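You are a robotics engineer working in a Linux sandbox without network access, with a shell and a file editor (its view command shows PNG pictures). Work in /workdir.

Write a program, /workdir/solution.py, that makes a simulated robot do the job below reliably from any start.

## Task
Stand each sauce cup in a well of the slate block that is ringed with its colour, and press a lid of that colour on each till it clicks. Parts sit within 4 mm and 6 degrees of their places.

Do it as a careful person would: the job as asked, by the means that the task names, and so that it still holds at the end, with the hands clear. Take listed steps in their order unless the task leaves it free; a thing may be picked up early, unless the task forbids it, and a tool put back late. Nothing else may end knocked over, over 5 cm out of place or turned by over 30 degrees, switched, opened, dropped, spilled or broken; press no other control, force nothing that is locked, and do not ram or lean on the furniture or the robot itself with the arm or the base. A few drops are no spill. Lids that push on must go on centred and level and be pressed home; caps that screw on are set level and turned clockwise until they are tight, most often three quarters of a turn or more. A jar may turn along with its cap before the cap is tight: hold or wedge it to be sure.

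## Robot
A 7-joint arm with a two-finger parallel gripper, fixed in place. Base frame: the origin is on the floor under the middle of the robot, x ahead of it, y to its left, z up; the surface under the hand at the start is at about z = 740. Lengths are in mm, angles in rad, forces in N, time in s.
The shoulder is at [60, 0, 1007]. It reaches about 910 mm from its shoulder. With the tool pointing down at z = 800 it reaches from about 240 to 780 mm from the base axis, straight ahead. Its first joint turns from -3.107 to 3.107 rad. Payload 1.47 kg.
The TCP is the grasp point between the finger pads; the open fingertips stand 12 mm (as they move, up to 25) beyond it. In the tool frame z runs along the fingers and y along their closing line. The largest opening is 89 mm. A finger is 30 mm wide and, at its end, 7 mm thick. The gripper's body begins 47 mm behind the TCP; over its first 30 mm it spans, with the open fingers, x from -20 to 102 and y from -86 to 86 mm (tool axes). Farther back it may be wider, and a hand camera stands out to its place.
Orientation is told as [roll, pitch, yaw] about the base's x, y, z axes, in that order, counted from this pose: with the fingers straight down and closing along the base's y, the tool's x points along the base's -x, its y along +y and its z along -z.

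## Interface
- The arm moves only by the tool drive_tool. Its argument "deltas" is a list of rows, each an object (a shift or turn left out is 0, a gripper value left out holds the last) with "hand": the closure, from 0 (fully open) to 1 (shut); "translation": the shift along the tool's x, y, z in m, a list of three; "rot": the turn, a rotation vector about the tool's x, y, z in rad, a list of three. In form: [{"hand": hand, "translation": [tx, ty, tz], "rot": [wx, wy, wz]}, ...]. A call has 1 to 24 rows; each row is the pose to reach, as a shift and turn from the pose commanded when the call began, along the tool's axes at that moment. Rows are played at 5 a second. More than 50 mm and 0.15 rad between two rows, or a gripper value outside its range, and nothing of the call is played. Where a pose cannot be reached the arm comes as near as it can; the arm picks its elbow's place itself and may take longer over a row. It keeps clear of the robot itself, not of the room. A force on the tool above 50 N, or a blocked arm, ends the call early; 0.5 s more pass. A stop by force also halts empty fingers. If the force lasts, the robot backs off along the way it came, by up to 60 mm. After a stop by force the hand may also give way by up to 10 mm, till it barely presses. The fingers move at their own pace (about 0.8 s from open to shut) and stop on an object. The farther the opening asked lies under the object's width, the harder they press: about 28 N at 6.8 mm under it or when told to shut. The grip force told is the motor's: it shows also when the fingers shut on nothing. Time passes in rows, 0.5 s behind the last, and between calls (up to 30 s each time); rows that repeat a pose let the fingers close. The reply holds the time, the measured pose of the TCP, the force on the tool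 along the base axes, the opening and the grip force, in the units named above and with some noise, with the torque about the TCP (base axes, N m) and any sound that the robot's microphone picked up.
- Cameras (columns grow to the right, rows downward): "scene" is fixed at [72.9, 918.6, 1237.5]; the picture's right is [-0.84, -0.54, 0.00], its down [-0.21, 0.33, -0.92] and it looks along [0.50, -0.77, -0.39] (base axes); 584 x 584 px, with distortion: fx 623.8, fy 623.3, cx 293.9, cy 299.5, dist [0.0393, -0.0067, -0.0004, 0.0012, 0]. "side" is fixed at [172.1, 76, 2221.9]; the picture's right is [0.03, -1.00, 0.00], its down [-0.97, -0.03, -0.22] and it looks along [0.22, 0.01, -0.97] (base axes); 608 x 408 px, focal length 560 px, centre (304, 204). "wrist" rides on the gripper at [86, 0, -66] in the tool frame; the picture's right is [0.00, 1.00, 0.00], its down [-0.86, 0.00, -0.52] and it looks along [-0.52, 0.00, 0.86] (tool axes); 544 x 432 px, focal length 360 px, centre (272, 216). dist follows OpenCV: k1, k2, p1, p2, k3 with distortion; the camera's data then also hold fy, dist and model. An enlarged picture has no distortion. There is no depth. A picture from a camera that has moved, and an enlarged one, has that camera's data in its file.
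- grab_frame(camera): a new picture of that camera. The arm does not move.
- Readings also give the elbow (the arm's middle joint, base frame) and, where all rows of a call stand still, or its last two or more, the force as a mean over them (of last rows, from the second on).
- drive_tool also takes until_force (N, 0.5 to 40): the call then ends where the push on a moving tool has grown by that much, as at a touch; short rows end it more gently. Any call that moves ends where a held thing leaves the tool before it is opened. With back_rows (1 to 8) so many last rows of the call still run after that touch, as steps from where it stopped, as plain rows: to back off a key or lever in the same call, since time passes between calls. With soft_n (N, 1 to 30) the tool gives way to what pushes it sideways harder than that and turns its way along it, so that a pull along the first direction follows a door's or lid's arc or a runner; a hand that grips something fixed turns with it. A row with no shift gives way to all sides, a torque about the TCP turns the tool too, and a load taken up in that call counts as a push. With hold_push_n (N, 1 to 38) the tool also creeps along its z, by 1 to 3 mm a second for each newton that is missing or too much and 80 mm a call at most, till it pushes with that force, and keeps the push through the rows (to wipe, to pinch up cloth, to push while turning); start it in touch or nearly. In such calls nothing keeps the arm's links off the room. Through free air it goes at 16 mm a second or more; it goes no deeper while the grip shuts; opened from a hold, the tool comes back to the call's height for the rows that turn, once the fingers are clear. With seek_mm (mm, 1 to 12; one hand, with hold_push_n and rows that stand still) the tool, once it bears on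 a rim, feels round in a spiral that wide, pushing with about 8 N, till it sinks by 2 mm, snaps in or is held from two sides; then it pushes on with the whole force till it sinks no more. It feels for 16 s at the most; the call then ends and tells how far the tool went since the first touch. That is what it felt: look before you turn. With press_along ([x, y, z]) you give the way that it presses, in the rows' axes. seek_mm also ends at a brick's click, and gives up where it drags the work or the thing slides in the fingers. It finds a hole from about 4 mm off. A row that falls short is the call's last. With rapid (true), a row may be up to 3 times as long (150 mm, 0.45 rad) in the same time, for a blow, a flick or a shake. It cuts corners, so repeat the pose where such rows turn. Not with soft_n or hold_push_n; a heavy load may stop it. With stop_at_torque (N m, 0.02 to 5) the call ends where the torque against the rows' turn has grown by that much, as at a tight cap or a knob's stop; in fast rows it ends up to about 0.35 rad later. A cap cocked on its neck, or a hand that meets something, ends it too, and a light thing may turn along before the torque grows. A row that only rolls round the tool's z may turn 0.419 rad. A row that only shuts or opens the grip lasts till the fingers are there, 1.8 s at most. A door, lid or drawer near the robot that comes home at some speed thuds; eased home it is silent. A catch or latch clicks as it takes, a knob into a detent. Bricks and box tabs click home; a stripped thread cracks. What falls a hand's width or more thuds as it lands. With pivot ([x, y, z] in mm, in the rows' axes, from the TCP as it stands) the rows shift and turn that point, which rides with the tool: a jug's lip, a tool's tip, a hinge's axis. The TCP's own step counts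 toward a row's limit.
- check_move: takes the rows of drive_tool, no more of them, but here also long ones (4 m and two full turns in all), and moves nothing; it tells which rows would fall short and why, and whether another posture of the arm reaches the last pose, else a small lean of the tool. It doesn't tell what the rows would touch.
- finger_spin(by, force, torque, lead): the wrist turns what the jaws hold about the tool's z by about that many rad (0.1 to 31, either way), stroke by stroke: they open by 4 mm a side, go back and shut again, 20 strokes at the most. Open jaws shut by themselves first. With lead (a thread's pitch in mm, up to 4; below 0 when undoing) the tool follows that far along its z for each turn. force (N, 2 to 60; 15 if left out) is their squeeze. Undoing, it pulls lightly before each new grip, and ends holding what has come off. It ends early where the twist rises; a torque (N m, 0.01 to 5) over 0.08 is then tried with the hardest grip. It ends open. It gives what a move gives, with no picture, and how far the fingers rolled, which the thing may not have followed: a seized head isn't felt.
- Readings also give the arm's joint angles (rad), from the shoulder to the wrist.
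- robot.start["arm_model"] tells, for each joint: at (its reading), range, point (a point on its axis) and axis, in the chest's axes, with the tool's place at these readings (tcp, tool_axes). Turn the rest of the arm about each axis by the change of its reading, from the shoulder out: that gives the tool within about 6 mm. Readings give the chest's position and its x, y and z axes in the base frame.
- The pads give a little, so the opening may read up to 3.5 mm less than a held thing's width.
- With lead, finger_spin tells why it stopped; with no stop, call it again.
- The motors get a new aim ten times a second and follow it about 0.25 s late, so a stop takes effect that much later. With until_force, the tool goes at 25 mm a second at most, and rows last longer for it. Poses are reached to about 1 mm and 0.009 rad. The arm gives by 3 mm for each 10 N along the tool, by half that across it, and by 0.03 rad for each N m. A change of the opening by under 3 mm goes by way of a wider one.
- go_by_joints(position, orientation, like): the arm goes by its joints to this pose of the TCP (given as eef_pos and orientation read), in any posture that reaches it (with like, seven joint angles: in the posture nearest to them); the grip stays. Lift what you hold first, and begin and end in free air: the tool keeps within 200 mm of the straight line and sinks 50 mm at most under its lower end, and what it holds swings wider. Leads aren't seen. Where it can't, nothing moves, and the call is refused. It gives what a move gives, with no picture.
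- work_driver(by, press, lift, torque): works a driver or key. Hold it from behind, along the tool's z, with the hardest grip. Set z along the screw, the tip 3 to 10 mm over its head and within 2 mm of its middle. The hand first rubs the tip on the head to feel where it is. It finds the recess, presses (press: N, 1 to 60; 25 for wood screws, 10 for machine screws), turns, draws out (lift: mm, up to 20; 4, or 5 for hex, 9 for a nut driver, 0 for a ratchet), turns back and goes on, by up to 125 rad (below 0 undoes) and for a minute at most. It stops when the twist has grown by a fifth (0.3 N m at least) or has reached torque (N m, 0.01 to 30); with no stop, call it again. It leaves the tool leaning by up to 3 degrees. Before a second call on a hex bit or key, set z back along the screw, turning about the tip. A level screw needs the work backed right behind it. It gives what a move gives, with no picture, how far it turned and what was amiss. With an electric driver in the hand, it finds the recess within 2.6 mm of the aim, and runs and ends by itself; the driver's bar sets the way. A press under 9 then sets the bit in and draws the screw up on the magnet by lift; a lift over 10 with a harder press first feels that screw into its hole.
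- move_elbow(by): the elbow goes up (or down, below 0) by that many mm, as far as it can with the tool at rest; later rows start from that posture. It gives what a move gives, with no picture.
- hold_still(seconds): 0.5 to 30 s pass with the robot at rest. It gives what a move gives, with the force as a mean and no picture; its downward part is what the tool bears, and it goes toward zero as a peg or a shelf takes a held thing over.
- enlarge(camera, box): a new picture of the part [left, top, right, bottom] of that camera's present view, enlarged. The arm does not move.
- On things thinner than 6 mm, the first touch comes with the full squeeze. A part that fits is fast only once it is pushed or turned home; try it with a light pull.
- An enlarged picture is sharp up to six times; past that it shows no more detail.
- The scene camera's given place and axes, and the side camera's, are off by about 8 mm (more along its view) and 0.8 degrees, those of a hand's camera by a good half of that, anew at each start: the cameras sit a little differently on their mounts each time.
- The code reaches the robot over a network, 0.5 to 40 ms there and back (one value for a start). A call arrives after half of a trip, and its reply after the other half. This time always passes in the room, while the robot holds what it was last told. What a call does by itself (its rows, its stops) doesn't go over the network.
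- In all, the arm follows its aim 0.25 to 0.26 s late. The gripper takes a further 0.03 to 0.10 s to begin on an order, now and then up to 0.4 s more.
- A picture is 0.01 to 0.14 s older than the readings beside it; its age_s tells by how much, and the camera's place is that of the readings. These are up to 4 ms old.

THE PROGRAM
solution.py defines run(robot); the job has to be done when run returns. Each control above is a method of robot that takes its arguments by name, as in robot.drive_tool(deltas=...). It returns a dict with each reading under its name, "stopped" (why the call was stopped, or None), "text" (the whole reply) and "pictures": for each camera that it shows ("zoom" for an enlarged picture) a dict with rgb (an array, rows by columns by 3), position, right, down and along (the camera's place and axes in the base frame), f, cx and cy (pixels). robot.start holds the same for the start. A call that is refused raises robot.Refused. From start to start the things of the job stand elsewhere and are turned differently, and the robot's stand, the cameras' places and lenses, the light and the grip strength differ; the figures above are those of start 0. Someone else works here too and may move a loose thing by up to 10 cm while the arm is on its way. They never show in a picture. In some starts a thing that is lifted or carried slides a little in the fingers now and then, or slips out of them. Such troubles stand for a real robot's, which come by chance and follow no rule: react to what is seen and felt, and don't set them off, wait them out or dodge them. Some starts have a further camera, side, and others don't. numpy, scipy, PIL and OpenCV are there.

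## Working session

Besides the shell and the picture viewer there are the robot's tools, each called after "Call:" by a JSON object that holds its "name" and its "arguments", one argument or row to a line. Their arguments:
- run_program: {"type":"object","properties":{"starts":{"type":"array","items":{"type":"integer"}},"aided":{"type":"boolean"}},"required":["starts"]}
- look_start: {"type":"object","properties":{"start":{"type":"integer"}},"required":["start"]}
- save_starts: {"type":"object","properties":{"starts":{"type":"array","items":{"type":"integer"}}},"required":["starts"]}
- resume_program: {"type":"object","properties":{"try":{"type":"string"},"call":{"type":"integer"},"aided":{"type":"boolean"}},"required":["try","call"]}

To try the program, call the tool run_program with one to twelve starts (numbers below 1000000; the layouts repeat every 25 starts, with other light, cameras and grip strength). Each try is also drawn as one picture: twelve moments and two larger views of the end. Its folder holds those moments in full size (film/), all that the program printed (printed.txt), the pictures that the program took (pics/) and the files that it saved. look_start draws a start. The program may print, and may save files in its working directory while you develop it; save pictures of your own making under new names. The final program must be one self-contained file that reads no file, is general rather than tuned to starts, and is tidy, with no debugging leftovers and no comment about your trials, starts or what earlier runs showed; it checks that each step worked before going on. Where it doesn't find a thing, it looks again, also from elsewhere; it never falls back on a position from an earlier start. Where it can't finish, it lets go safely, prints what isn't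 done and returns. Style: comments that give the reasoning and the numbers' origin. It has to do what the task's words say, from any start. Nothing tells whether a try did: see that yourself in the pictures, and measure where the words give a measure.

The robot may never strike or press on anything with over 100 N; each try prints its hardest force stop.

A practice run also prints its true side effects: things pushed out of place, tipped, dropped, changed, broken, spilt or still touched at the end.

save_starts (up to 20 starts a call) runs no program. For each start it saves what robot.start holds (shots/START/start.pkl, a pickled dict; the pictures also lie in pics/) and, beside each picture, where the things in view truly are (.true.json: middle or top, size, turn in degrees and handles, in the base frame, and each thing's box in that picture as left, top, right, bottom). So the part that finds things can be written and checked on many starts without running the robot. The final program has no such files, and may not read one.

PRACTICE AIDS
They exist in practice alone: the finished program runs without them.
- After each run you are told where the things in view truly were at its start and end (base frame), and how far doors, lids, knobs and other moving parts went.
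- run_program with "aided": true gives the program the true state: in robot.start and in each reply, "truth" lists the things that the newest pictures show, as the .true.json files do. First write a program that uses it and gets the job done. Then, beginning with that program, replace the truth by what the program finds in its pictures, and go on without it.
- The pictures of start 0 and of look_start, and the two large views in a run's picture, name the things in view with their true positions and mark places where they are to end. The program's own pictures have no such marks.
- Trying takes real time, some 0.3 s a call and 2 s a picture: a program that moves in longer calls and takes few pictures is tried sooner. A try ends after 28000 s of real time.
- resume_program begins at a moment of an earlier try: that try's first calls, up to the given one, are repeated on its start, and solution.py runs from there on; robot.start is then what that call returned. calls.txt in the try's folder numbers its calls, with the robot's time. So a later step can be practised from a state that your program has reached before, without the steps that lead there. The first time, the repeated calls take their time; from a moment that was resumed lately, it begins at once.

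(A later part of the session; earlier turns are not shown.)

View /workdir/dev/m.png

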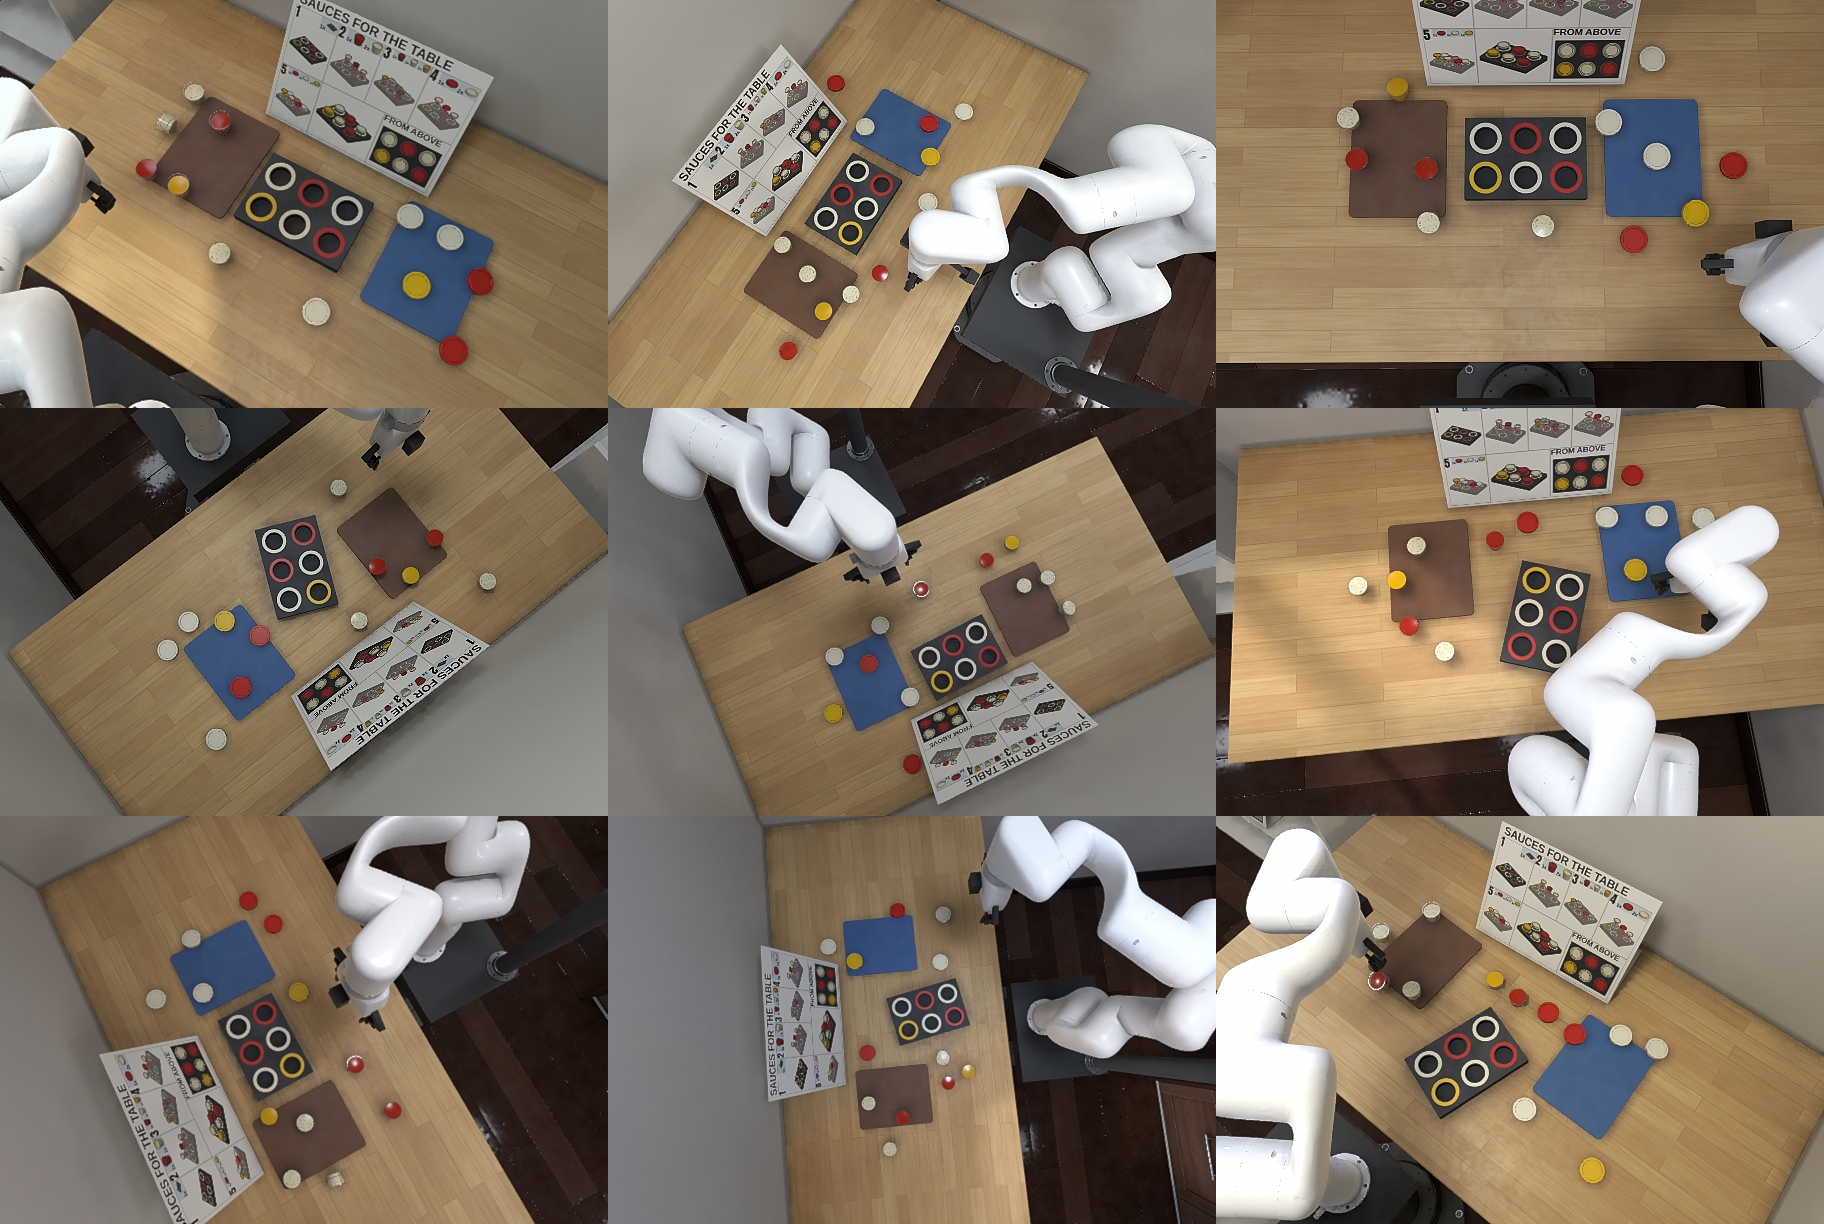

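View /workdir/dev/m2.png

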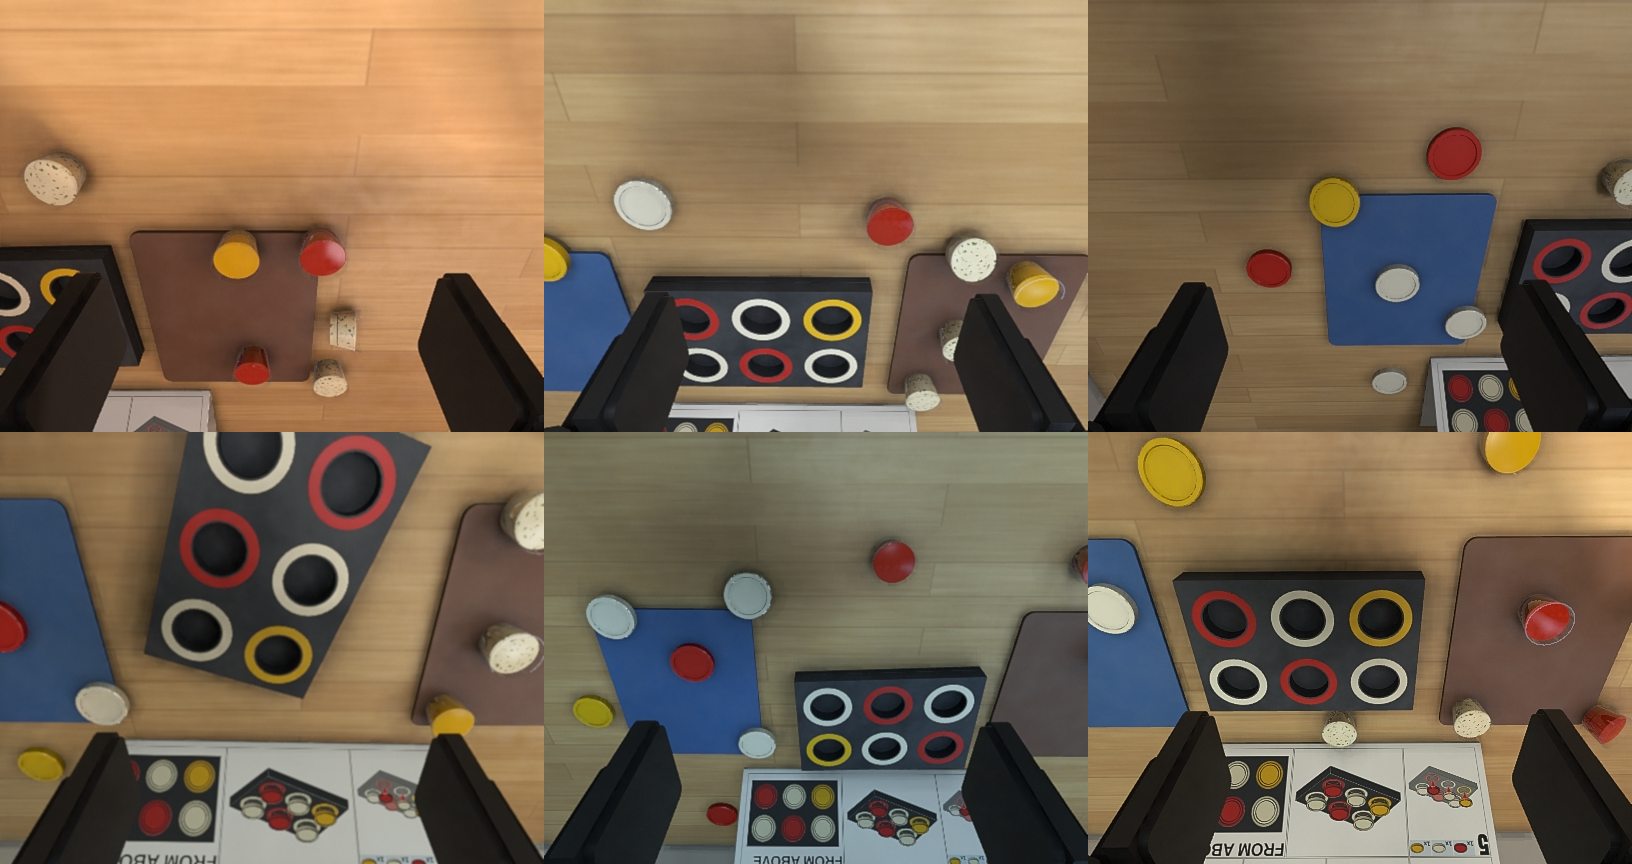

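```bash
cd /workdir; cat > dev/base.py <<'E'
import numpy as np, cv2, pickle, time
from scipy.spatial.transform import Rotation as Rot
R0=np.diag([-1.,1,-1])
def rpy2R(o): return Rot.from_euler('xyz',o).as_matrix()@R0
def R2rpy(R): return Rot.from_matrix(R@R0).as_euler('xyz')
def down(yaw=0,pitch=0,roll=0): return rpy2R([roll,pitch,yaw])
def hand(op): return float(np.clip(1-op/89.,0,1))
class A:
    def __init__(s,robot):
        s.r=robot; s.take(robot.start)
    def take(s,d):
        s.d=d; s.p=np.array(d['eef_pos'],float); s.R=rpy2R(d['orientation']); return d
    def row(s,p,R,h=None):
        r={'translation':(s.R.T@(np.array(p)-s.p)/1000).tolist(),'rot':Rot.from_matrix(s.R.T@R).as_rotvec().tolist()}
        if h is not None: r['hand']=h
        return r
    def go(s,p,R=None,h=None,step=45,hold=0,**kw):
        R=s.R if R is None else R; p=np.array(p,float)
        while True:
            w=Rot.from_matrix(s.R.T@R).as_rotvec()
            n=int(max(1,np.ceil(np.linalg.norm(p-s.p)/step),np.ceil(np.linalg.norm(w)/0.14)))
            m=min(n,24-hold)
            rows=[s.row(s.p+(p-s.p)*(i+1)/n,s.R@Rot.from_rotvec(w*(i+1)/n).as_matrix(),h) for i in range(m)]
            rows+=[rows[-1]]*hold
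            d=s.take(s.r.drive_tool(deltas=rows,**kw))
            if m==n or d['stopped']: return d
    def grip(s,h,n=1,**kw):
        return s.take(s.r.drive_tool(deltas=[{'hand':h}]*n,**kw))
def brief(d): return {k:d.get(k) for k in d if k not in('text','pictures','truth','elbow','chest position','chest axes','joint angles')}
E
cat dev/base.py - > solution.py <<'E'
def run(robot):
    a=A(robot)
    print(robot.start.keys(), dir(robot))
    d=robot.enlarge(camera='scene',box=[40,140,300,370]); print(d['text'],d.keys(),{k:(v if k!='rgb' else v.shape) for k,v in d['pictures']['zoom'].items()})
    d=robot.enlarge(camera='scene',box=[260,400,357,497]); print(d['text'])
    d=robot.enlarge(camera='scene',box=[420,270,517,367])
    d=a.go([419,376,880],down()); print(d['text'],d.keys(),list(d['pictures']))
    d=robot.grab_frame(camera='wrist'); print(d['text'],d.keys())
    d=robot.enlarge(camera='wrist',box=[0,0,544,432]); print(d['text'],d.keys(),{k:(v if k!='rgb' else v.shape) for k,v in d['pictures']['zoom'].items()})
    d=robot.enlarge(camera='wrist',box=[192,110,352,270]); print(d['text'],d.keys(),{k:(v if k!='rgb' else v.shape) for k,v in d['pictures']['zoom'].items()})
    for h in [.1,.2,.3,.4,.5,.6,.8,1,0]:
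        d=a.grip(h); print(h,brief(d))
    for (x,y) in [(780,0),(800,0),(850,0),(890,-106),(800,444),(852,348),(875,-267),(734,-482)]:
        for pitch in [0,-.15,-.3,-.45,-.6]:
            yaw=np.arctan2(y,x-60)
            d=robot.check_move(deltas=[a.row([x,y,765],down(yaw,pitch))]); print(x,y,pitch,d['text'])
    print(d)
    a.go([384,-158,900],down()); a.go([384,-158,850],down())
    d=robot.enlarge(camera='wrist',box=[192,110,352,270])
    a.go([500,80,870],down())
    d=robot.enlarge(camera='wrist',box=[100,50,444,350])
E
```

```text
(no output)
```

Call:
{"name": "run_program", "arguments": {
  "starts": [0],
  "aided": true
}}

```text
start 0: the program ran to its end; ended at 21 s after 61 calls; force stops 0; side effects: none; picture: runs/003_start0/film.png
truly, at the start (base frame, mm): slate sauce block middle [523.0, 78.0, 754.0], turned 172.0 degrees; tartar sauce cup middle [715.0, 344.0, 766.0], turned -42.0 degrees; hot sauce cup middle [534.0, 480.0, 763.0], turned 153.0 degrees; tartar sauce cup middle [419.0, 376.0, 758.0], turned -35.0 degrees; mustard sauce cup middle [620.0, 485.0, 762.0], turned 96.0 degrees; tartar sauce cup middle [706.0, 483.0, 763.0], turned 56.0 degrees; hot sauce cup middle [494.0, 246.0, 758.0], turned -118.0 degrees; cream cup lid middle [577.0, -261.0, 753.0], turned -77.0 degrees; red cup lid middle [384.0, -158.0, 745.0], turned 58.0 degrees; cream cup lid middle [709.0, -15.0, 745.0], turned 176.0 degrees; yellow cup lid middle [500.0, -69.0, 751.0], turned 4.0 degrees; cream cup lid middle [627.0, -124.0, 753.0], turned 149.0 degrees; red cup lid middle [692.0, -334.0, 745.0], turned 7.0 degrees; brown cup board middle [616.0, 370.0, 744.0], turned -89.0 degrees
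truly, at the end (base frame, mm): slate sauce block middle [523.0, 78.0, 754.0], turned 172.0 degrees; tartar sauce cup middle [715.0, 344.0, 766.0], turned -42.0 degrees; hot sauce cup middle [534.0, 480.0, 763.0], turned 153.0 degrees; tartar sauce cup middle [419.0, 376.0, 758.0], turned -35.0 degrees; mustard sauce cup middle [620.0, 485.0, 762.0], turned 96.0 degrees; tartar sauce cup middle [706.0, 483.0, 763.0], turned 56.0 degrees; hot sauce cup middle [494.0, 246.0, 758.0], turned -118.0 degrees; cream cup lid middle [577.0, -261.0, 753.0], turned -77.0 degrees; red cup lid middle [384.0, -158.0, 745.0], turned 58.0 degrees; cream cup lid middle [709.0, -15.0, 745.0], turned 176.0 degrees; yellow cup lid middle [500.0, -69.0, 751.0], turned 4.0 degrees; cream cup lid middle [627.0, -124.0, 753.0], turned 149.0 degrees; red cup lid middle [692.0, -334.0, 745.0], turned 7.0 degrees; blue lid board middle [610.0, -160.0, 744.0], turned -90.0 degrees; brown cup board middle [616.0, 370.0, 744.0], turned -89.0 degrees; sauce cup leaflet middle [865.0, 105.0, 873.0], turned -91.0 degrees
82 -0.3 would fall short: row 1 (row 1: joint 7 at its end (1 is at the shoulder); short by 44.0 mm and 0.035 rad; no clear posture reaches the last pose from here)
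734 -482 -0.45 would fall short: row 1 (row 1: joint 7 at its end (1 is at the shoulder); short by 6.0 mm and 0.0 rad; no clear posture reaches the last pose from here)
734 -482 -0.6 every row is in reach
{'stopped': None, 'text': 'every row is in reach', 'every row is in reach': '', 'truth': [{'name': 'slate sauce block', 'centre': [523.0, 78.0, 754.0], 'size': [250.0, 170.0, 28.0], 'yaw': 172.0, 'tilt': 0, 'foot_top_z': [740.0, 768.0]}, {'name': 'tartar sauce cup', 'centre': [715.0, 344.0, 766.0], 'size': [49.0, 49.0, 36.0], 'yaw': -42.0, 'tilt': 0, 'foot_top_z': [748.0, 784.0]}, {'name': 'hot sauce cup', 'centre': [534.0, 480.0, 763.0], 'size': [49.0, 49.0, 36.0], 'yaw': 153.0, 'tilt': 21, 'foot_top_z': [735.0, 792.0]}, {'name': 'tartar sauce cup', 'centre': [419.0, 376.0, 758.0], 'size': [49.0, 49.0, 36.0], 'yaw': -35.0, 'tilt': 0, 'foot_top_z': [740.0, 776.0]}, {'name': 'mustard sauce cup', 'centre': [620.0, 485.0, 762.0], 'size': [49.0, 49.0, 36.0], 'yaw': 96.0, 'tilt': 17, 'foot_top_z': [738.0, 787.0]}, {'name': 'tartar sauce cup', 'centre': [706.0, 483.0, 763.0], 'size': [49.0, 49.0, 36.0], 'yaw': 56.0, 'tilt': 20, 'foot_top_z': [735.0, 791.0]}, {'name': 'hot sauce cup', 'centre': [494.0, 246.0, 758.0], 'size': [49.0, 49.0, 36.0], 'yaw': -118.0, 'tilt': 0, 'foot_top_z': [740.0, 776.0]}, {'name': 'cream cup lid', 'centre': [577.0, -261.0, 753.0], 'size': [56.0, 56.0, 10.0], 'yaw': -77.0, 'tilt': 17, 'foot_top_z': [738.0, 767.0]}, {'name': 'red cup lid', 'centre': [384.0, -158.0, 745.0], 'size': [56.0, 56.0, 10.0], 'yaw': 58.0, 'tilt': 0, 'foot_top_z': [740.0, 749.0]}, {'name': 'cream cup lid', 'centre': [709.0, -15.0, 745.0], 'size': [56.0, 56.0, 10.0], 'yaw': 176.0, 'tilt': 0, 'foot_top_z': [740.0, 749.0]}, {'name': 'yellow cup lid', 'centre': [500.0, -69.0, 751.0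], 'size': [56.0, 56.0, 10.0], 'yaw': 4.0, 'tilt': 14, 'foot_top_z': [737.0, 765.0]}, {'name': 'cream cup lid', 'centre': [627.0, -124.0, 753.0], 'size': [56.0, 56.0, 10.0], 'yaw': 149.0, 'tilt': 0, 'foot_top_z': [748.0, 757.0]}, {'name': 'red cup lid', 'centre': [692.0, -334.0, 745.0], 'size': [56.0, 56.0, 10.0], 'yaw': 7.0, 'tilt': 0, 'foot_top_z': [740.0, 749.0]}, {'name': 'brown cup board', 'centre': [616.0, 370.0, 744.0], 'size': [200.0, 250.0, 8.0], 'yaw': -89.0, 'tilt': 0, 'foot_top_z': [740.0, 748.0]}], 'pictures': {}}
```

```bash
cd /workdir; ls runs/003_start0 runs/003_start0/pics runs/003_start0/film; head -c 9000 runs/003_start0/printed.txt | cut -c1-420; head -20 runs/003_start0/calls.txt | cut -c1-200
```

```text
runs/003_start0:
calls.txt
film
film.png
pics
printed.txt
solution.py

runs/003_start0/film:
00_0s.png
01_0s.png
02_5s.png
03_5s.png
04_5s.png
05_11s.png
06_11s.png
07_17s.png
08_17s.png
09_17s.png
10_21s.png
11_21s.png

runs/003_start0/pics:
000_scene.json
000_scene.png
000_side.json
000_side.png
000_wrist.json
000_wrist.png
001_zoom.json
001_zoom.png
002_zoom.json
002_zoom.png
003_zoom.json
003_zoom.png
005_wrist.json
005_wrist.png
006_zoom.json
006_zoom.png
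007_zoom.json
007_zoom.png
062_zoom.json
062_zoom.png
064_zoom.json
064_zoom.png
dict_keys(['stopped', 'text', 't', 'eef_pos', 'orientation', 'contact_force', 'ft_torque', 'opening', 'finger_force', 'joint angles', 'elbow', 'chest position', 'chest axes', 'truth', 'pictures', 'arm_model']) ['Refused', '__class__', '__delattr__', '__dict__', '__dir__', '__doc__', '__eq__', '__firstlineno__', '__format__', '__ge__', '__getattr__', '__getattribute__', '__getstate__', '__gt__', '__hash__', '__init__'
2.26 times; it has an f, cx and cy of its own dict_keys(['stopped', 'text', '2.26 times; it has an f, cx and cy of its own', 'truth', 'pictures']) {'position': array([  72.9,  918.6, 1237.5]), 'right': array([-0.8425, -0.5388,  0.    ]), 'down': array([-0.2118,  0.3313, -0.9195]), 'along': array([ 0.4954, -0.7746, -0.3932]), 'f': 1408.4, 'cx': 570.2, 'cy': 391.9, 'age_s': 0.086, 'rgb': (584, 584, 3)}
6.03 times; it has an f, cx and cy of its own
t: 2.8
eef_pos: [419.1, 374.4, 883.2]
orientation: [0.0, -0.002, 0.0]
contact_force: [0.3, -0.5, -0.3]
ft_torque: [0.0, 0.0, -0.04]
opening: 88.6
finger_force: 0.0
joint angles: [1.438, 0.319, -0.684, 1.97, 0.248, 0.935, -2.51]
elbow: [109.8, 122.8, 1273.5]
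joints allow a turn about the tool's z of: [6.109, -0.524]
chest position: [0.0, 0.1, 1006.9]
chest axes: [[1.0, 0.0, 0.0], [0.0, 1.0, 0.0], [0.0, 0.0, 1.0]] dict_keys(['stopped', 'text', 't', 'eef_pos', 'orientation', 'contact_force', 'ft_torque', 'opening', 'finger_force', 'joint angles', 'elbow', "joints allow a turn about the tool's z of", 'chest position', 'chest axes', 'truth', 'pictures']) []
taken dict_keys(['stopped', 'text', 'taken', 'truth', 'pictures'])
1.00 times; it has an f, cx and cy of its own dict_keys(['stopped', 'text', '1.00 times; it has an f, cx and cy of its own', 'truth', 'pictures']) {'position': array([332.6, 374.3, 949.9]), 'right': array([-7.e-04,  1.e+00, -2.e-04]), 'down': array([8.552e-01, 7.000e-04, 5.183e-01]), 'along': array([ 5.183e-01,  1.000e-04, -8.552e-01]), 'f': 359.9, 'cx': 272.0, 'cy': 216.0, 'age_s': 0.032, 'rgb': (432, 544, 3)}
2.70 times; it has an f, cx and cy of its own dict_keys(['stopped', 'text', '2.70 times; it has an f, cx and cy of its own', 'truth', 'pictures']) {'position': array([332.6, 374.2, 949.9]), 'right': array([-7.e-04,  1.e+00, -2.e-04]), 'down': array([8.552e-01, 7.000e-04, 5.183e-01]), 'along': array([ 5.183e-01,  1.000e-04, -8.552e-01]), 'f': 971.9, 'cx': 272.0, 'cy': 286.2, 'age_s': 0.042, 'rgb': (432, 544, 3)}
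0.1 {'stopped': None, 't': 3.7, 'eef_pos': [419.1, 374.4, 883.1], 'orientation': [0.0, -0.002, 0.0], 'contact_force': [-0.5, 0.2, 0.4], 'mean force': [0.14, -0.08, 0.05], 'ft_torque': [0.01, 0.01, -0.02], 'opening': 80.0, 'finger_force': 0.1, "joints allow a turn about the tool's z of": [6.109, -0.524]}
0.2 {'stopped': None, 't': 5.4, 'eef_pos': [418.9, 374.2, 882.0], 'orientation': [0.0, -0.002, 0.0], 'contact_force': [0.0, -0.1, 1.1], 'mean force': [-0.13, -0.11, -0.04], 'ft_torque': [0.02, -0.03, 0.01], 'opening': 70.8, 'finger_force': 0.0, "joints allow a turn about the tool's z of": [6.109, -0.524]}
0.3 {'stopped': None, 't': 6.5, 'eef_pos': [419.0, 374.2, 882.0], 'orientation': [0.0, -0.002, 0.0], 'contact_force': [0.1, 0.3, 0.7], 'mean force': [-0.15, -0.02, -0.2], 'ft_torque': [0.01, 0.0, -0.01], 'opening': 62.0, 'finger_force': 0.1, "joints allow a turn about the tool's z of": [6.109, -0.524]}
0.4 {'stopped': None, 't': 7.4, 'eef_pos': [419.0, 374.2, 882.0], 'orientation': [0.0, -0.002, 0.0], 'contact_force': [0.0, 0.0, 0.0], 'mean force': [0.15, -0.34, 0.03], 'ft_torque': [0.02, 0.04, 0.01], 'opening': 52.8, 'finger_force': 0.0, "joints allow a turn about the tool's z of": [6.109, -0.524]}
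0.5 {'stopped': None, 't': 8.3, 'eef_pos': [419.0, 374.2, 882.0], 'orientation': [0.0, -0.002, 0.0], 'contact_force': [0.0, -0.2, 0.5], 'mean force': [0.2, 0.35, -0.04], 'ft_torque': [-0.02, 0.0, 0.02], 'opening': 44.7, 'finger_force': 0.0, "joints allow a turn about the tool's z of": [6.109, -0.524]}
0.6 {'stopped': None, 't': 9.3, 'eef_pos': [419.0, 374.2, 882.0], 'orientation': [0.0, -0.002, 0.0], 'contact_force': [0.8, -0.4, -1.0], 'mean force': [-0.08, 0.28, 0.17], 'ft_torque': [-0.03, -0.01, 0.0], 'opening': 36.3, 'finger_force': 0.0, "joints allow a turn about the tool's z of": [6.109, -0.524]}
0.8 {'stopped': None, 't': 10.2, 'eef_pos': [419.0, 374.2, 882.0], 'orientation': [0.0, -0.002, 0.0], 'contact_force': [0.8, 0.5, -0.1], 'mean force': [0.02, 0.33, 0.06], 'ft_torque': [0.01, -0.02, -0.04], 'opening': 17.8, 'finger_force': 0.0, "joints allow a turn about the tool's z of": [6.109, -0.524]}
1 {'stopped': None, 't': 11.1, 'eef_pos': [419.0, 374.2, 882.0], 'orientation': [0.0, -0.002, 0.0], 'contact_force': [0.8, -0.1, -0.4], 'mean force': [-0.01, 0.18, 0.1], 'ft_torque': [0.01, 0.03, 0.01], 'opening': 0.0, 'finger_force': 22.3, "joints allow a turn about the tool's z of": [6.109, -0.524]}
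0 {'stopped': None, 't': 12.6, 'eef_pos': [418.9, 374.2, 882.0], 'orientation': [0.0, -0.002, 0.0], 'contact_force': [0.5, -0.5, -0.9], 'mean force': [-0.14, -0.16, 0.02], 'ft_torque': [0.01, 0.01, 0.0], 'opening': 88.7, 'finger_force': 0.1, "joints allow a turn about the tool's z of": [6.109, -0.524]}
780 0 0 every row is in reach
780 0 -0.15 every row is in reach
780 0 -0.3 every row is in reach
780 0 -0.45 every row is in reach
780 0 -0.6 every row is in reach
800 0 0 would fall short: row 1 (row 1: joint 7 at its end (1 is at the shoulder); short by 22.0 mm and 0.0 rad; no clear posture reaches the last pose from here; it does with the tool turned by [0.367, -0.367, 0.0] rad about the base axes)
800 0 -0.15 every row is in reach
800 0 -0.3 every row is in reach
800 0 -0.45 every row is in reach
800 0 -0.6 every row is in reach
850 0 0 would fall short: row 1 (row 1: joint 7 at its end (1 is at the shoulder); short by 92.0 mm and 0.0 rad; no clear posture reaches the last pose from here)
850 0 -0.15 would fall short: row 1 (row 1: joint 7 at its end (1 is at the shoulder); short by 43.0 mm and 0.017 rad; no clear posture reaches the last pose from here; it does with the tool turned by [0.0, -0.524, 0.0] rad about the base axes)
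850 0 -0.3 every row is in reach
850 0 -0.45 every row is in reach
850 0 -0.6 every row is in reach
890 -106 0 would fall short: row 1 (row 1: joint 7 at its end (1 is at the shoulder); short by 153.0 mm and 0.035 rad; no clear posture reaches the last pose from here)
890 -106 -0.15 would fall short: row 1 (row 1: joint 7 at its end (1 is at the shoulder); short by 109.0 mm and 0.035 rad; no clear posture reaches the last pose from here)
890 -106 -0.3 would fall short: row 1 (row 1: joint 7 at its end (1 is at the shoulder); short by 63.0 mm and 0.017 rad; no clear posture reaches the last pose from here)
890 -106 -0.45 would fall short: row 1 (row 1: joint 7 at its end (1 is at the shoulder); short by 23.0 mm and 0.017 rad; no clear posture reaches the last pose from here)
890 -106 -0.6 every row is in reach
800 444 0 would fall short: row 1 (row 1: the arm is stretched; short by 159.0 mm and 0.209 rad; no clear posture reaches the last pose from here)
800 444 -0.15 would fall short: row 1 (row 1: the arm is stretched; short by 128.0 mm and 0.175 rad; no clear posture reaches the last pose from here)
800 444 -0.3 would fall short: row 1 (row 1: the arm is stretched; short by 94.0 mm and 0.14 rad; no clear posture reaches the last pose from here)
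800 444 -0.45 would fall short: row 1 (row 1: joint 7 at its end (1 is at the shoulder); short by 58.0 mm and 0.087 rad; no clear posture reaches the last pose from here)
800 444 -0.6 would fall short: row 1 (row 1: joint 7 at its end (1 is at the shoulder); short by 26.0 mm and 0.052 rad; no clear posture reaches the last pose from here)
852 348 0 would fall short: row 1 (row 1: the arm is stretched; short by 170.0 mm and 0.157 rad; no clear posture reaches the last pose from here)
852 348 -0.15 would fall short: row 1 (row 1: the arm is stretched; short by 137.0 mm and 0.14 rad; no clear posture reaches the last pose from here)
852 348 -0.3 would fall short: row 1 (row 1: the arm is stretched; short by 101.0 mm and 0.105 rad; no clear posture reaches the last pose from here)
852 348 -0.45 would fall short: row 1 (row 1: joint 7 at its end (1 is at the shoulder); short by 64.0 mm and 0.087 rad; no clear posture reaches the last pose from here)
852 348 -0.6 would fall short: row 1 (row 1: joint 7 at its end (1 is at the shoulder); short by 30.0 mm and 0.052 rad; no clear posture reaches the last pose from here)
875 -267 0 would fall short: row 1 (row 1: joint 7 at its end (1 is at the shoulder); short by 176.0 mm and 0.07 rad; no clear posture reaches the last pose from here)
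875 -267 -0.15 would fall short: row 1 (row 1: joint 7 at its end (1 is a
1 0.0 s enlarge
2 0.1 s enlarge
3 0.1 s enlarge
4 2.8 s drive_tool
5 2.8 s grab_frame
6 2.8 s enlarge
7 2.8 s enlarge
8 3.7 s drive_tool
9 5.4 s drive_tool
10 6.5 s drive_tool
11 7.4 s drive_tool
12 8.3 s drive_tool
13 9.3 s drive_tool
14 10.2 s drive_tool
15 11.1 s drive_tool
16 12.6 s drive_tool
17 12.6 s check_move
18 12.6 s check_move
19 12.6 s check_move
20 12.6 s check_move
```

```bash
cd /workdir; cat > dev/mont.py <<'E'
import sys
from PIL import Image, ImageDraw
import os
n=int(sys.argv[1]); w=int(sys.argv[2]); fs=sys.argv[3:]
ims=[Image.open(f).convert('RGB') for f in fs]
ims=[m.resize((w,int(m.height*w/m.width)),Image.LANCZOS) for m in ims]
h=max(m.height for m in ims)
W=Image.new('RGB',(w*n,h*((len(ims)+n-1)//n)))
for i,m in enumerate(ims):
    ImageDraw.Draw(m).text((2,2),os.path.basename(fs[i]),fill=(0,255,255))
    W.paste(m,(i%n*w,i//n*h))
W.save('/workdir/dev/m.png')
E
python3 dev/mont.py 3 544 runs/003_start0/pics/{001,002,003,007,062,064}_zoom.png
```

```text
(no output)
```

View /workdir/dev/m.png

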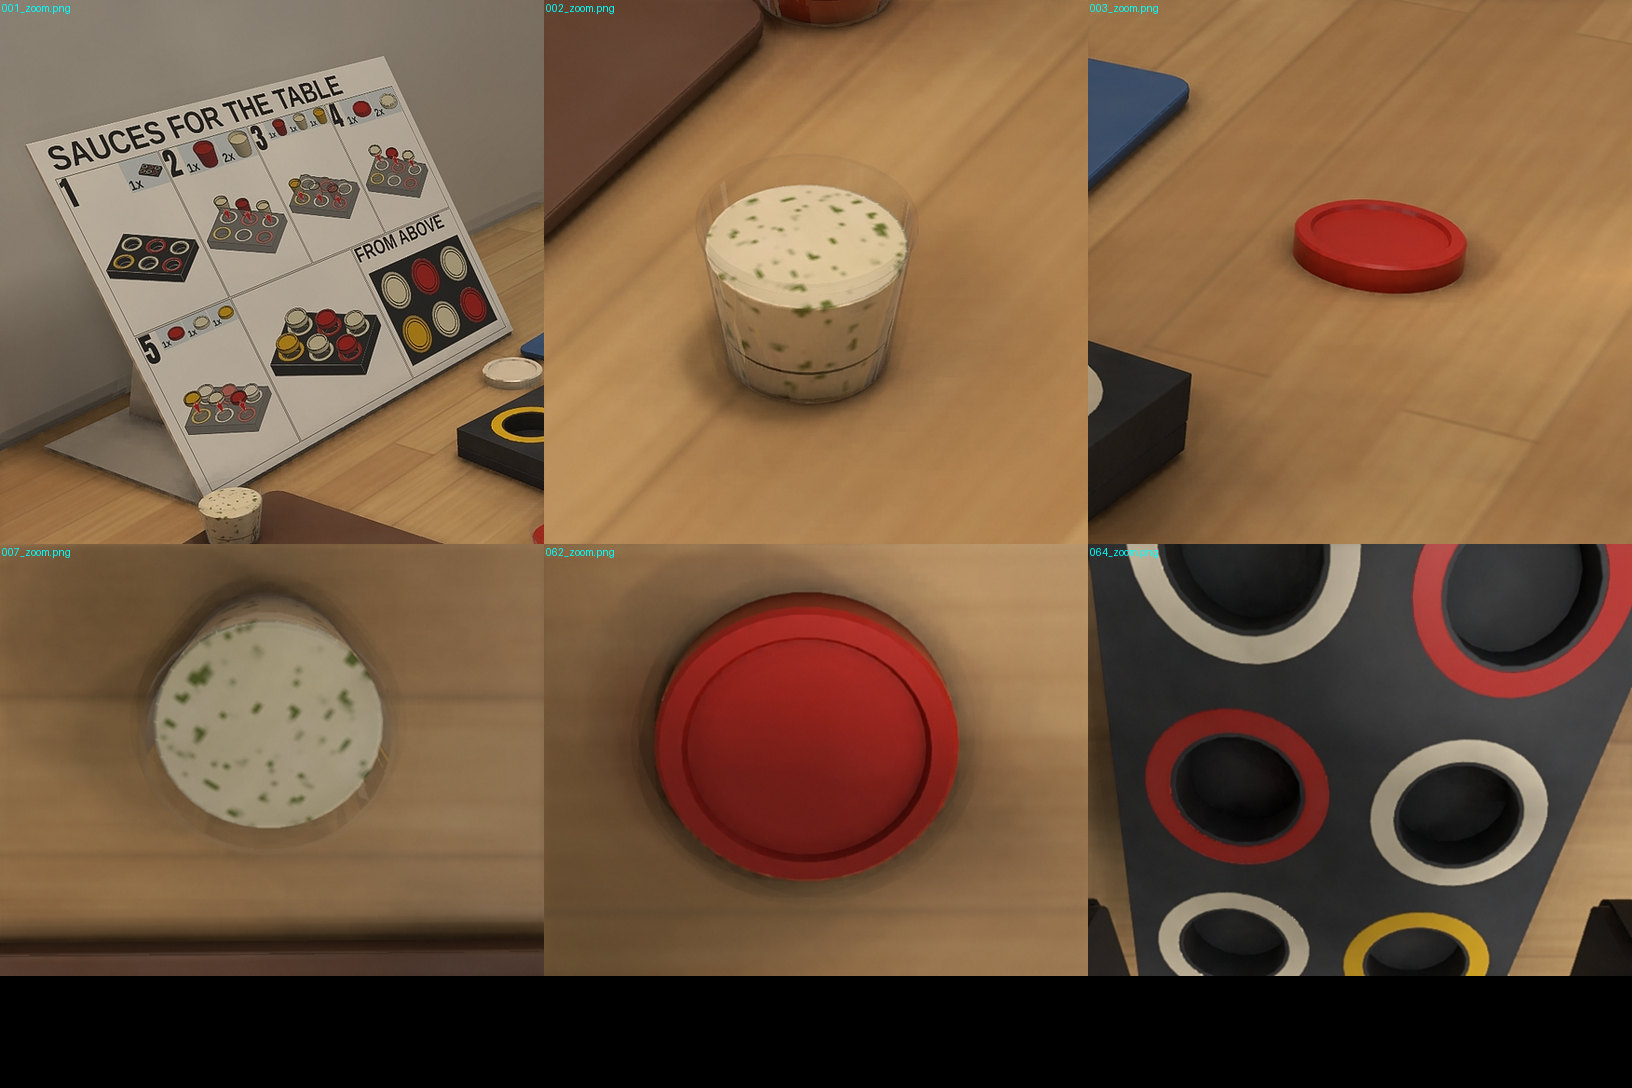

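```bash
cd /workdir; python3 -c "
import pickle,numpy as np
for s in range(25):
    d=pickle.load(open(f'shots/{s}/start.pkl','rb')); w=d['pictures']['wrist']
    print(s,d['joint angles'],(w['position']-d['eef_pos']).round(1),w['right'],w['along'],(np.array(d['arm_model']['tcp'])+d['chest position']-d['eef_pos']).round(1))
" | head -12
cat dev/base.py - > solution.py <<'E'
def run(robot):
    a=A(robot)
    log=[]
    def shot(tag,box=None,cam='wrist'):
        d=robot.grab_frame(camera=cam) if box is None else robot.enlarge(camera=cam,box=box)
        p=list(d['pictures'].values())[0]
        log.append((tag,p,{k:v for k,v in a.d.items() if k!='pictures'},d.get('truth')))
    sc=robot.start['pictures']['scene']
    def watch(tag,p,w=50):
        v=np.array(p)-sc['position']; z=v@sc['along']; u=sc['cx']+sc['f']*(v@sc['right'])/z; vv=sc['cy']+sc['f']*(v@sc['down'])/z
        shot(tag,[int(u-w),int(vv-w),int(u+w),int(vv+w)],'scene')
    F=open('log.txt','w')
    def pr(tag,d): print(tag,{k:v for k,v in d.items() if k in('t','stopped','eef_pos','orientation','contact_force','mean force','opening','finger_force','joint angles') or k not in robot.start and 'allow' not in k},file=F,flush=True)
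    B=np.array([523,78,768.])
    for yaw,pitch,dist in [(0,0,330),(-.8,0.3,300),(-1.57,0,260),(-2.4,.4,380),(-3.1,0,300),(-3.9,0.2,250),(-4.7,0,330),(-3.1,0.5,300)]:
        R=down(yaw,pitch); c=B-R@np.array([-.517,0,.856])*dist; p=c-R@np.array([86,0,-66])
        pr(('cal',p.round(1)),a.go(p,R)); shot('cal')
    a.go([419,376,900],down(-2.57)); watch('grip',[419,376,980],130)
    a.go([419,376,900],down(-1.0)); watch('grip',[419,376,980],130)
    a.grip(1); watch('grip',[419,376,980],130); a.grip(hand(70)); watch('grip',[419,376,980],130)
    R=down(-1.0)
    shot('cup',[172,90,372,250])
    a.go([419,376,820],R); pr('at',a.go([419,376,776+22.7-10],R)); watch('pre',[419,376,776])
    pr('grip',a.grip(hand(44))); pr('grip',a.grip(1)); watch('g',[419,376,776]); shot('held')
    pr('lift',a.go([419,376,840],R)); shot('held')
    t=np.radians(172); ex=np.array([np.cos(t),np.sin(t),0]); ey=np.array([-np.sin(t),np.cos(t),0])
    W=B+80*ex+40*ey
    print(W,file=F)
    a.go([W[0],W[1],840],R); pr('over',a.go([W[0],W[1],825],R)); shot('held'); watch('over',W)
    pr('down',a.go([W[0],W[1],785],R,step=3,until_force=4)); watch('in',W); shot('held')
    pr('open',a.grip(hand(62))); a.go([W[0],W[1],880],R); shot('cupin',[172,90,372,250]); watch('in',W)
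    a.go([384,-158,880],R,hand(75)); shot('lid',[172,90,372,250])
    a.go([384,-158,790],R); pr('at',a.go([384,-158,740+21.6+2],R))
    pr('grip',a.grip(1)); watch('g',[384,-158,750]); shot('held')
    a.go([384,-158,840],R); shot('held')
    a.go([W[0],W[1],840],R); pr('over',a.go([W[0],W[1],825],R)); watch('over',W)
    pr('down',a.go([W[0],W[1],790],R,step=2,until_force=4)); watch('on',W); shot('held')
    for i in range(8):
        d=a.go(a.p-[0,0,1.0],hold=2); pr('push',d)
    watch('on',W); shot('held')
    a.go(a.p+[0,0,7.0],hold=2)
    pr('open',a.grip(hand(68))); a.go([W[0],W[1],880],R); shot('lidon',[172,90,372,250]); watch('in',W)
    a.grip(1); a.go([W[0],W[1],825],R)
    pr('down',a.go([W[0],W[1],800],R,step=2,until_force=4)); watch('on',W)
    for i in range(11):
        d=a.go(a.p-[0,0,1.0],hold=2); pr('push',d)
    a.go([W[0],W[1],880],R);shot('lidon',[172,90,372,250]); watch('in',W)
    a.go([384,-158,880],R); a.go([384,-158,775],R)
    for op in (0,30,56,70,89):
        a.grip(hand(op)); pr(('table',op),a.go([384,-158,745],R,step=1.5,until_force=2)); pr('h',a.take(robot.hold_still(seconds=0.5))); a.go([384,-158,772],R)
    pickle.dump(log,open('log.pkl','wb'))
E
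```

```text
0 [1.293, -0.513, -0.677, 2.162, -0.319, 1.4, -2.405] [-86.7   0.1  67. ] [-1.e-03  1.e+00 -2.e-04] [ 5.182e-01  3.000e-04 -8.552e-01] [-0.1 -0.1  0. ]
1 [0.75, -0.246, -0.01, 2.234, -0.003, 1.154, -2.4] [-88.2   0.2  65.5] [-0.0026  1.     -0.0016] [ 0.5177 -0.     -0.8556] [0.1 0.  0. ]
2 [-0.513, -0.438, 0.096, 2.192, 0.042, 1.386, 2.707] [-86.1   0.1  66.6] [-1.9e-03  1.0e+00  1.0e-04] [ 0.5162  0.0011 -0.8564] [ 0.2 -0.2  0. ]
3 [0.974, -0.679, -0.454, 2.503, -0.291, 1.278, -2.445] [-86.5   0.1  66.7] [-1.1e-03  1.0e+00 -7.0e-04] [ 5.171e-01 -1.000e-04 -8.559e-01] [ 0.  -0.1 -0.1]
4 [-1.679, -0.777, 1.054, 2.023, 0.654, 1.571, 2.36] [-86.6  -0.3  66.9] [-3.3e-03  1.0e+00  9.0e-04] [ 0.5168  0.0024 -0.8561] [-0.2 -0.1  0.2]
5 [0.782, -0.267, 0.028, 2.154, 0.009, 1.255, -2.335] [-86.6   0.2  66.6] [ 2.e-04  1.e+00 -6.e-04] [ 5.168e-01 -5.000e-04 -8.561e-01] [ 0.  -0.3  0.1]
6 [-0.646, 0.026, -0.059, 1.826, 0.002, 1.29, 2.436] [-86.5  -0.1  66.9] [-0.0015  1.      0.0012] [ 0.5172  0.0018 -0.8558] [-0.1 -0.1  0. ]
7 [0.845, -0.51, 0.01, 2.344, 0.005, 1.307, -2.288] [-86.5  -0.1  66.7] [-9.e-04  1.e+00  5.e-04] [ 0.5174  0.0009 -0.8557] [ 0.3 -0.2 -0.1]
8 [1.417, -0.745, -0.955, 2.044, -0.586, 1.585, -2.538] [-86.4  -0.4  66.9] [-0.0021  1.      0.0015] [ 0.517   0.0024 -0.856 ] [-0.1 -0.1  0. ]
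9 [1.758, -0.735, -1.342, 1.927, -0.717, 1.454, -2.55] [-86.2   0.   66.9] [-0.0021  1.     -0.0018] [ 5.151e-01 -4.000e-04 -8.571e-01] [ 0.3 -0.2  0.1]
10 [0.431, 0.031, 0.168, 1.939, -0.007, 1.171, -2.541] [-86.5   0.2  66.4] [ 0.e+00  1.e+00 -4.e-04] [ 5.181e-01 -2.000e-04 -8.553e-01] [-0.3  0.1 -0.2]
11 [-1.744, -0.829, 1.124, 2.138, 0.731, 1.477, 2.265] [-86.6  -0.1  67. ] [-2.7e-03  1.0e+00  1.0e-04] [ 0.5162  0.0015 -0.8565] [ 0.1 -0.5 -0.2]
```

Call:
{"name": "run_program", "arguments": {
  "starts": [0],
  "aided": true
}}

```text
start 0: the program ran to its end; ended at 104 s after 115 calls; force stops 0; side effects: none; picture: runs/004_start0/film.png
truly, at the start (base frame, mm): slate sauce block middle [523.0, 78.0, 754.0], turned 172.0 degrees; tartar sauce cup middle [715.0, 344.0, 766.0], turned -42.0 degrees; hot sauce cup middle [534.0, 480.0, 763.0], turned 153.0 degrees; tartar sauce cup middle [419.0, 376.0, 758.0], turned -35.0 degrees; mustard sauce cup middle [620.0, 485.0, 762.0], turned 96.0 degrees; tartar sauce cup middle [706.0, 483.0, 763.0], turned 56.0 degrees; hot sauce cup middle [494.0, 246.0, 758.0], turned -118.0 degrees; cream cup lid middle [577.0, -261.0, 753.0], turned -77.0 degrees; red cup lid middle [384.0, -158.0, 745.0], turned 58.0 degrees; cream cup lid middle [709.0, -15.0, 745.0], turned 176.0 degrees; yellow cup lid middle [500.0, -69.0, 751.0], turned 4.0 degrees; cream cup lid middle [627.0, -124.0, 753.0], turned 149.0 degrees; red cup lid middle [692.0, -334.0, 745.0], turned 7.0 degrees; brown cup board middle [616.0, 370.0, 744.0], turned -89.0 degrees
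truly, at the end (base frame, mm): slate sauce block middle [523.0, 78.0, 754.0], turned 172.0 degrees; tartar sauce cup middle [715.0, 344.0, 766.0], turned -42.0 degrees; hot sauce cup middle [534.0, 480.0, 763.0], turned 153.0 degrees; tartar sauce cup middle [438.0, 48.0, 770.0], turned 8.0 degrees; mustard sauce cup middle [620.0, 485.0, 762.0], turned 96.0 degrees; tartar sauce cup middle [706.0, 483.0, 763.0], turned 56.0 degrees; hot sauce cup middle [494.0, 246.0, 758.0], turned -118.0 degrees; cream cup lid middle [577.0, -261.0, 753.0], turned -77.0 degrees; red cup lid middle [438.0, 48.0, 787.0], turned 75.0 degrees; cream cup lid middle [709.0, -15.0, 745.0], turned 176.0 degrees; yellow cup lid middle [500.0, -69.0, 751.0], turned 4.0 degrees; cream cup lid middle [627.0, -124.0, 753.0], turned 149.0 degrees; red cup lid middle [692.0, -334.0, 745.0], turned 7.0 degrees; blue lid board middle [610.0, -160.0, 744.0], turned -90.0 degrees
```

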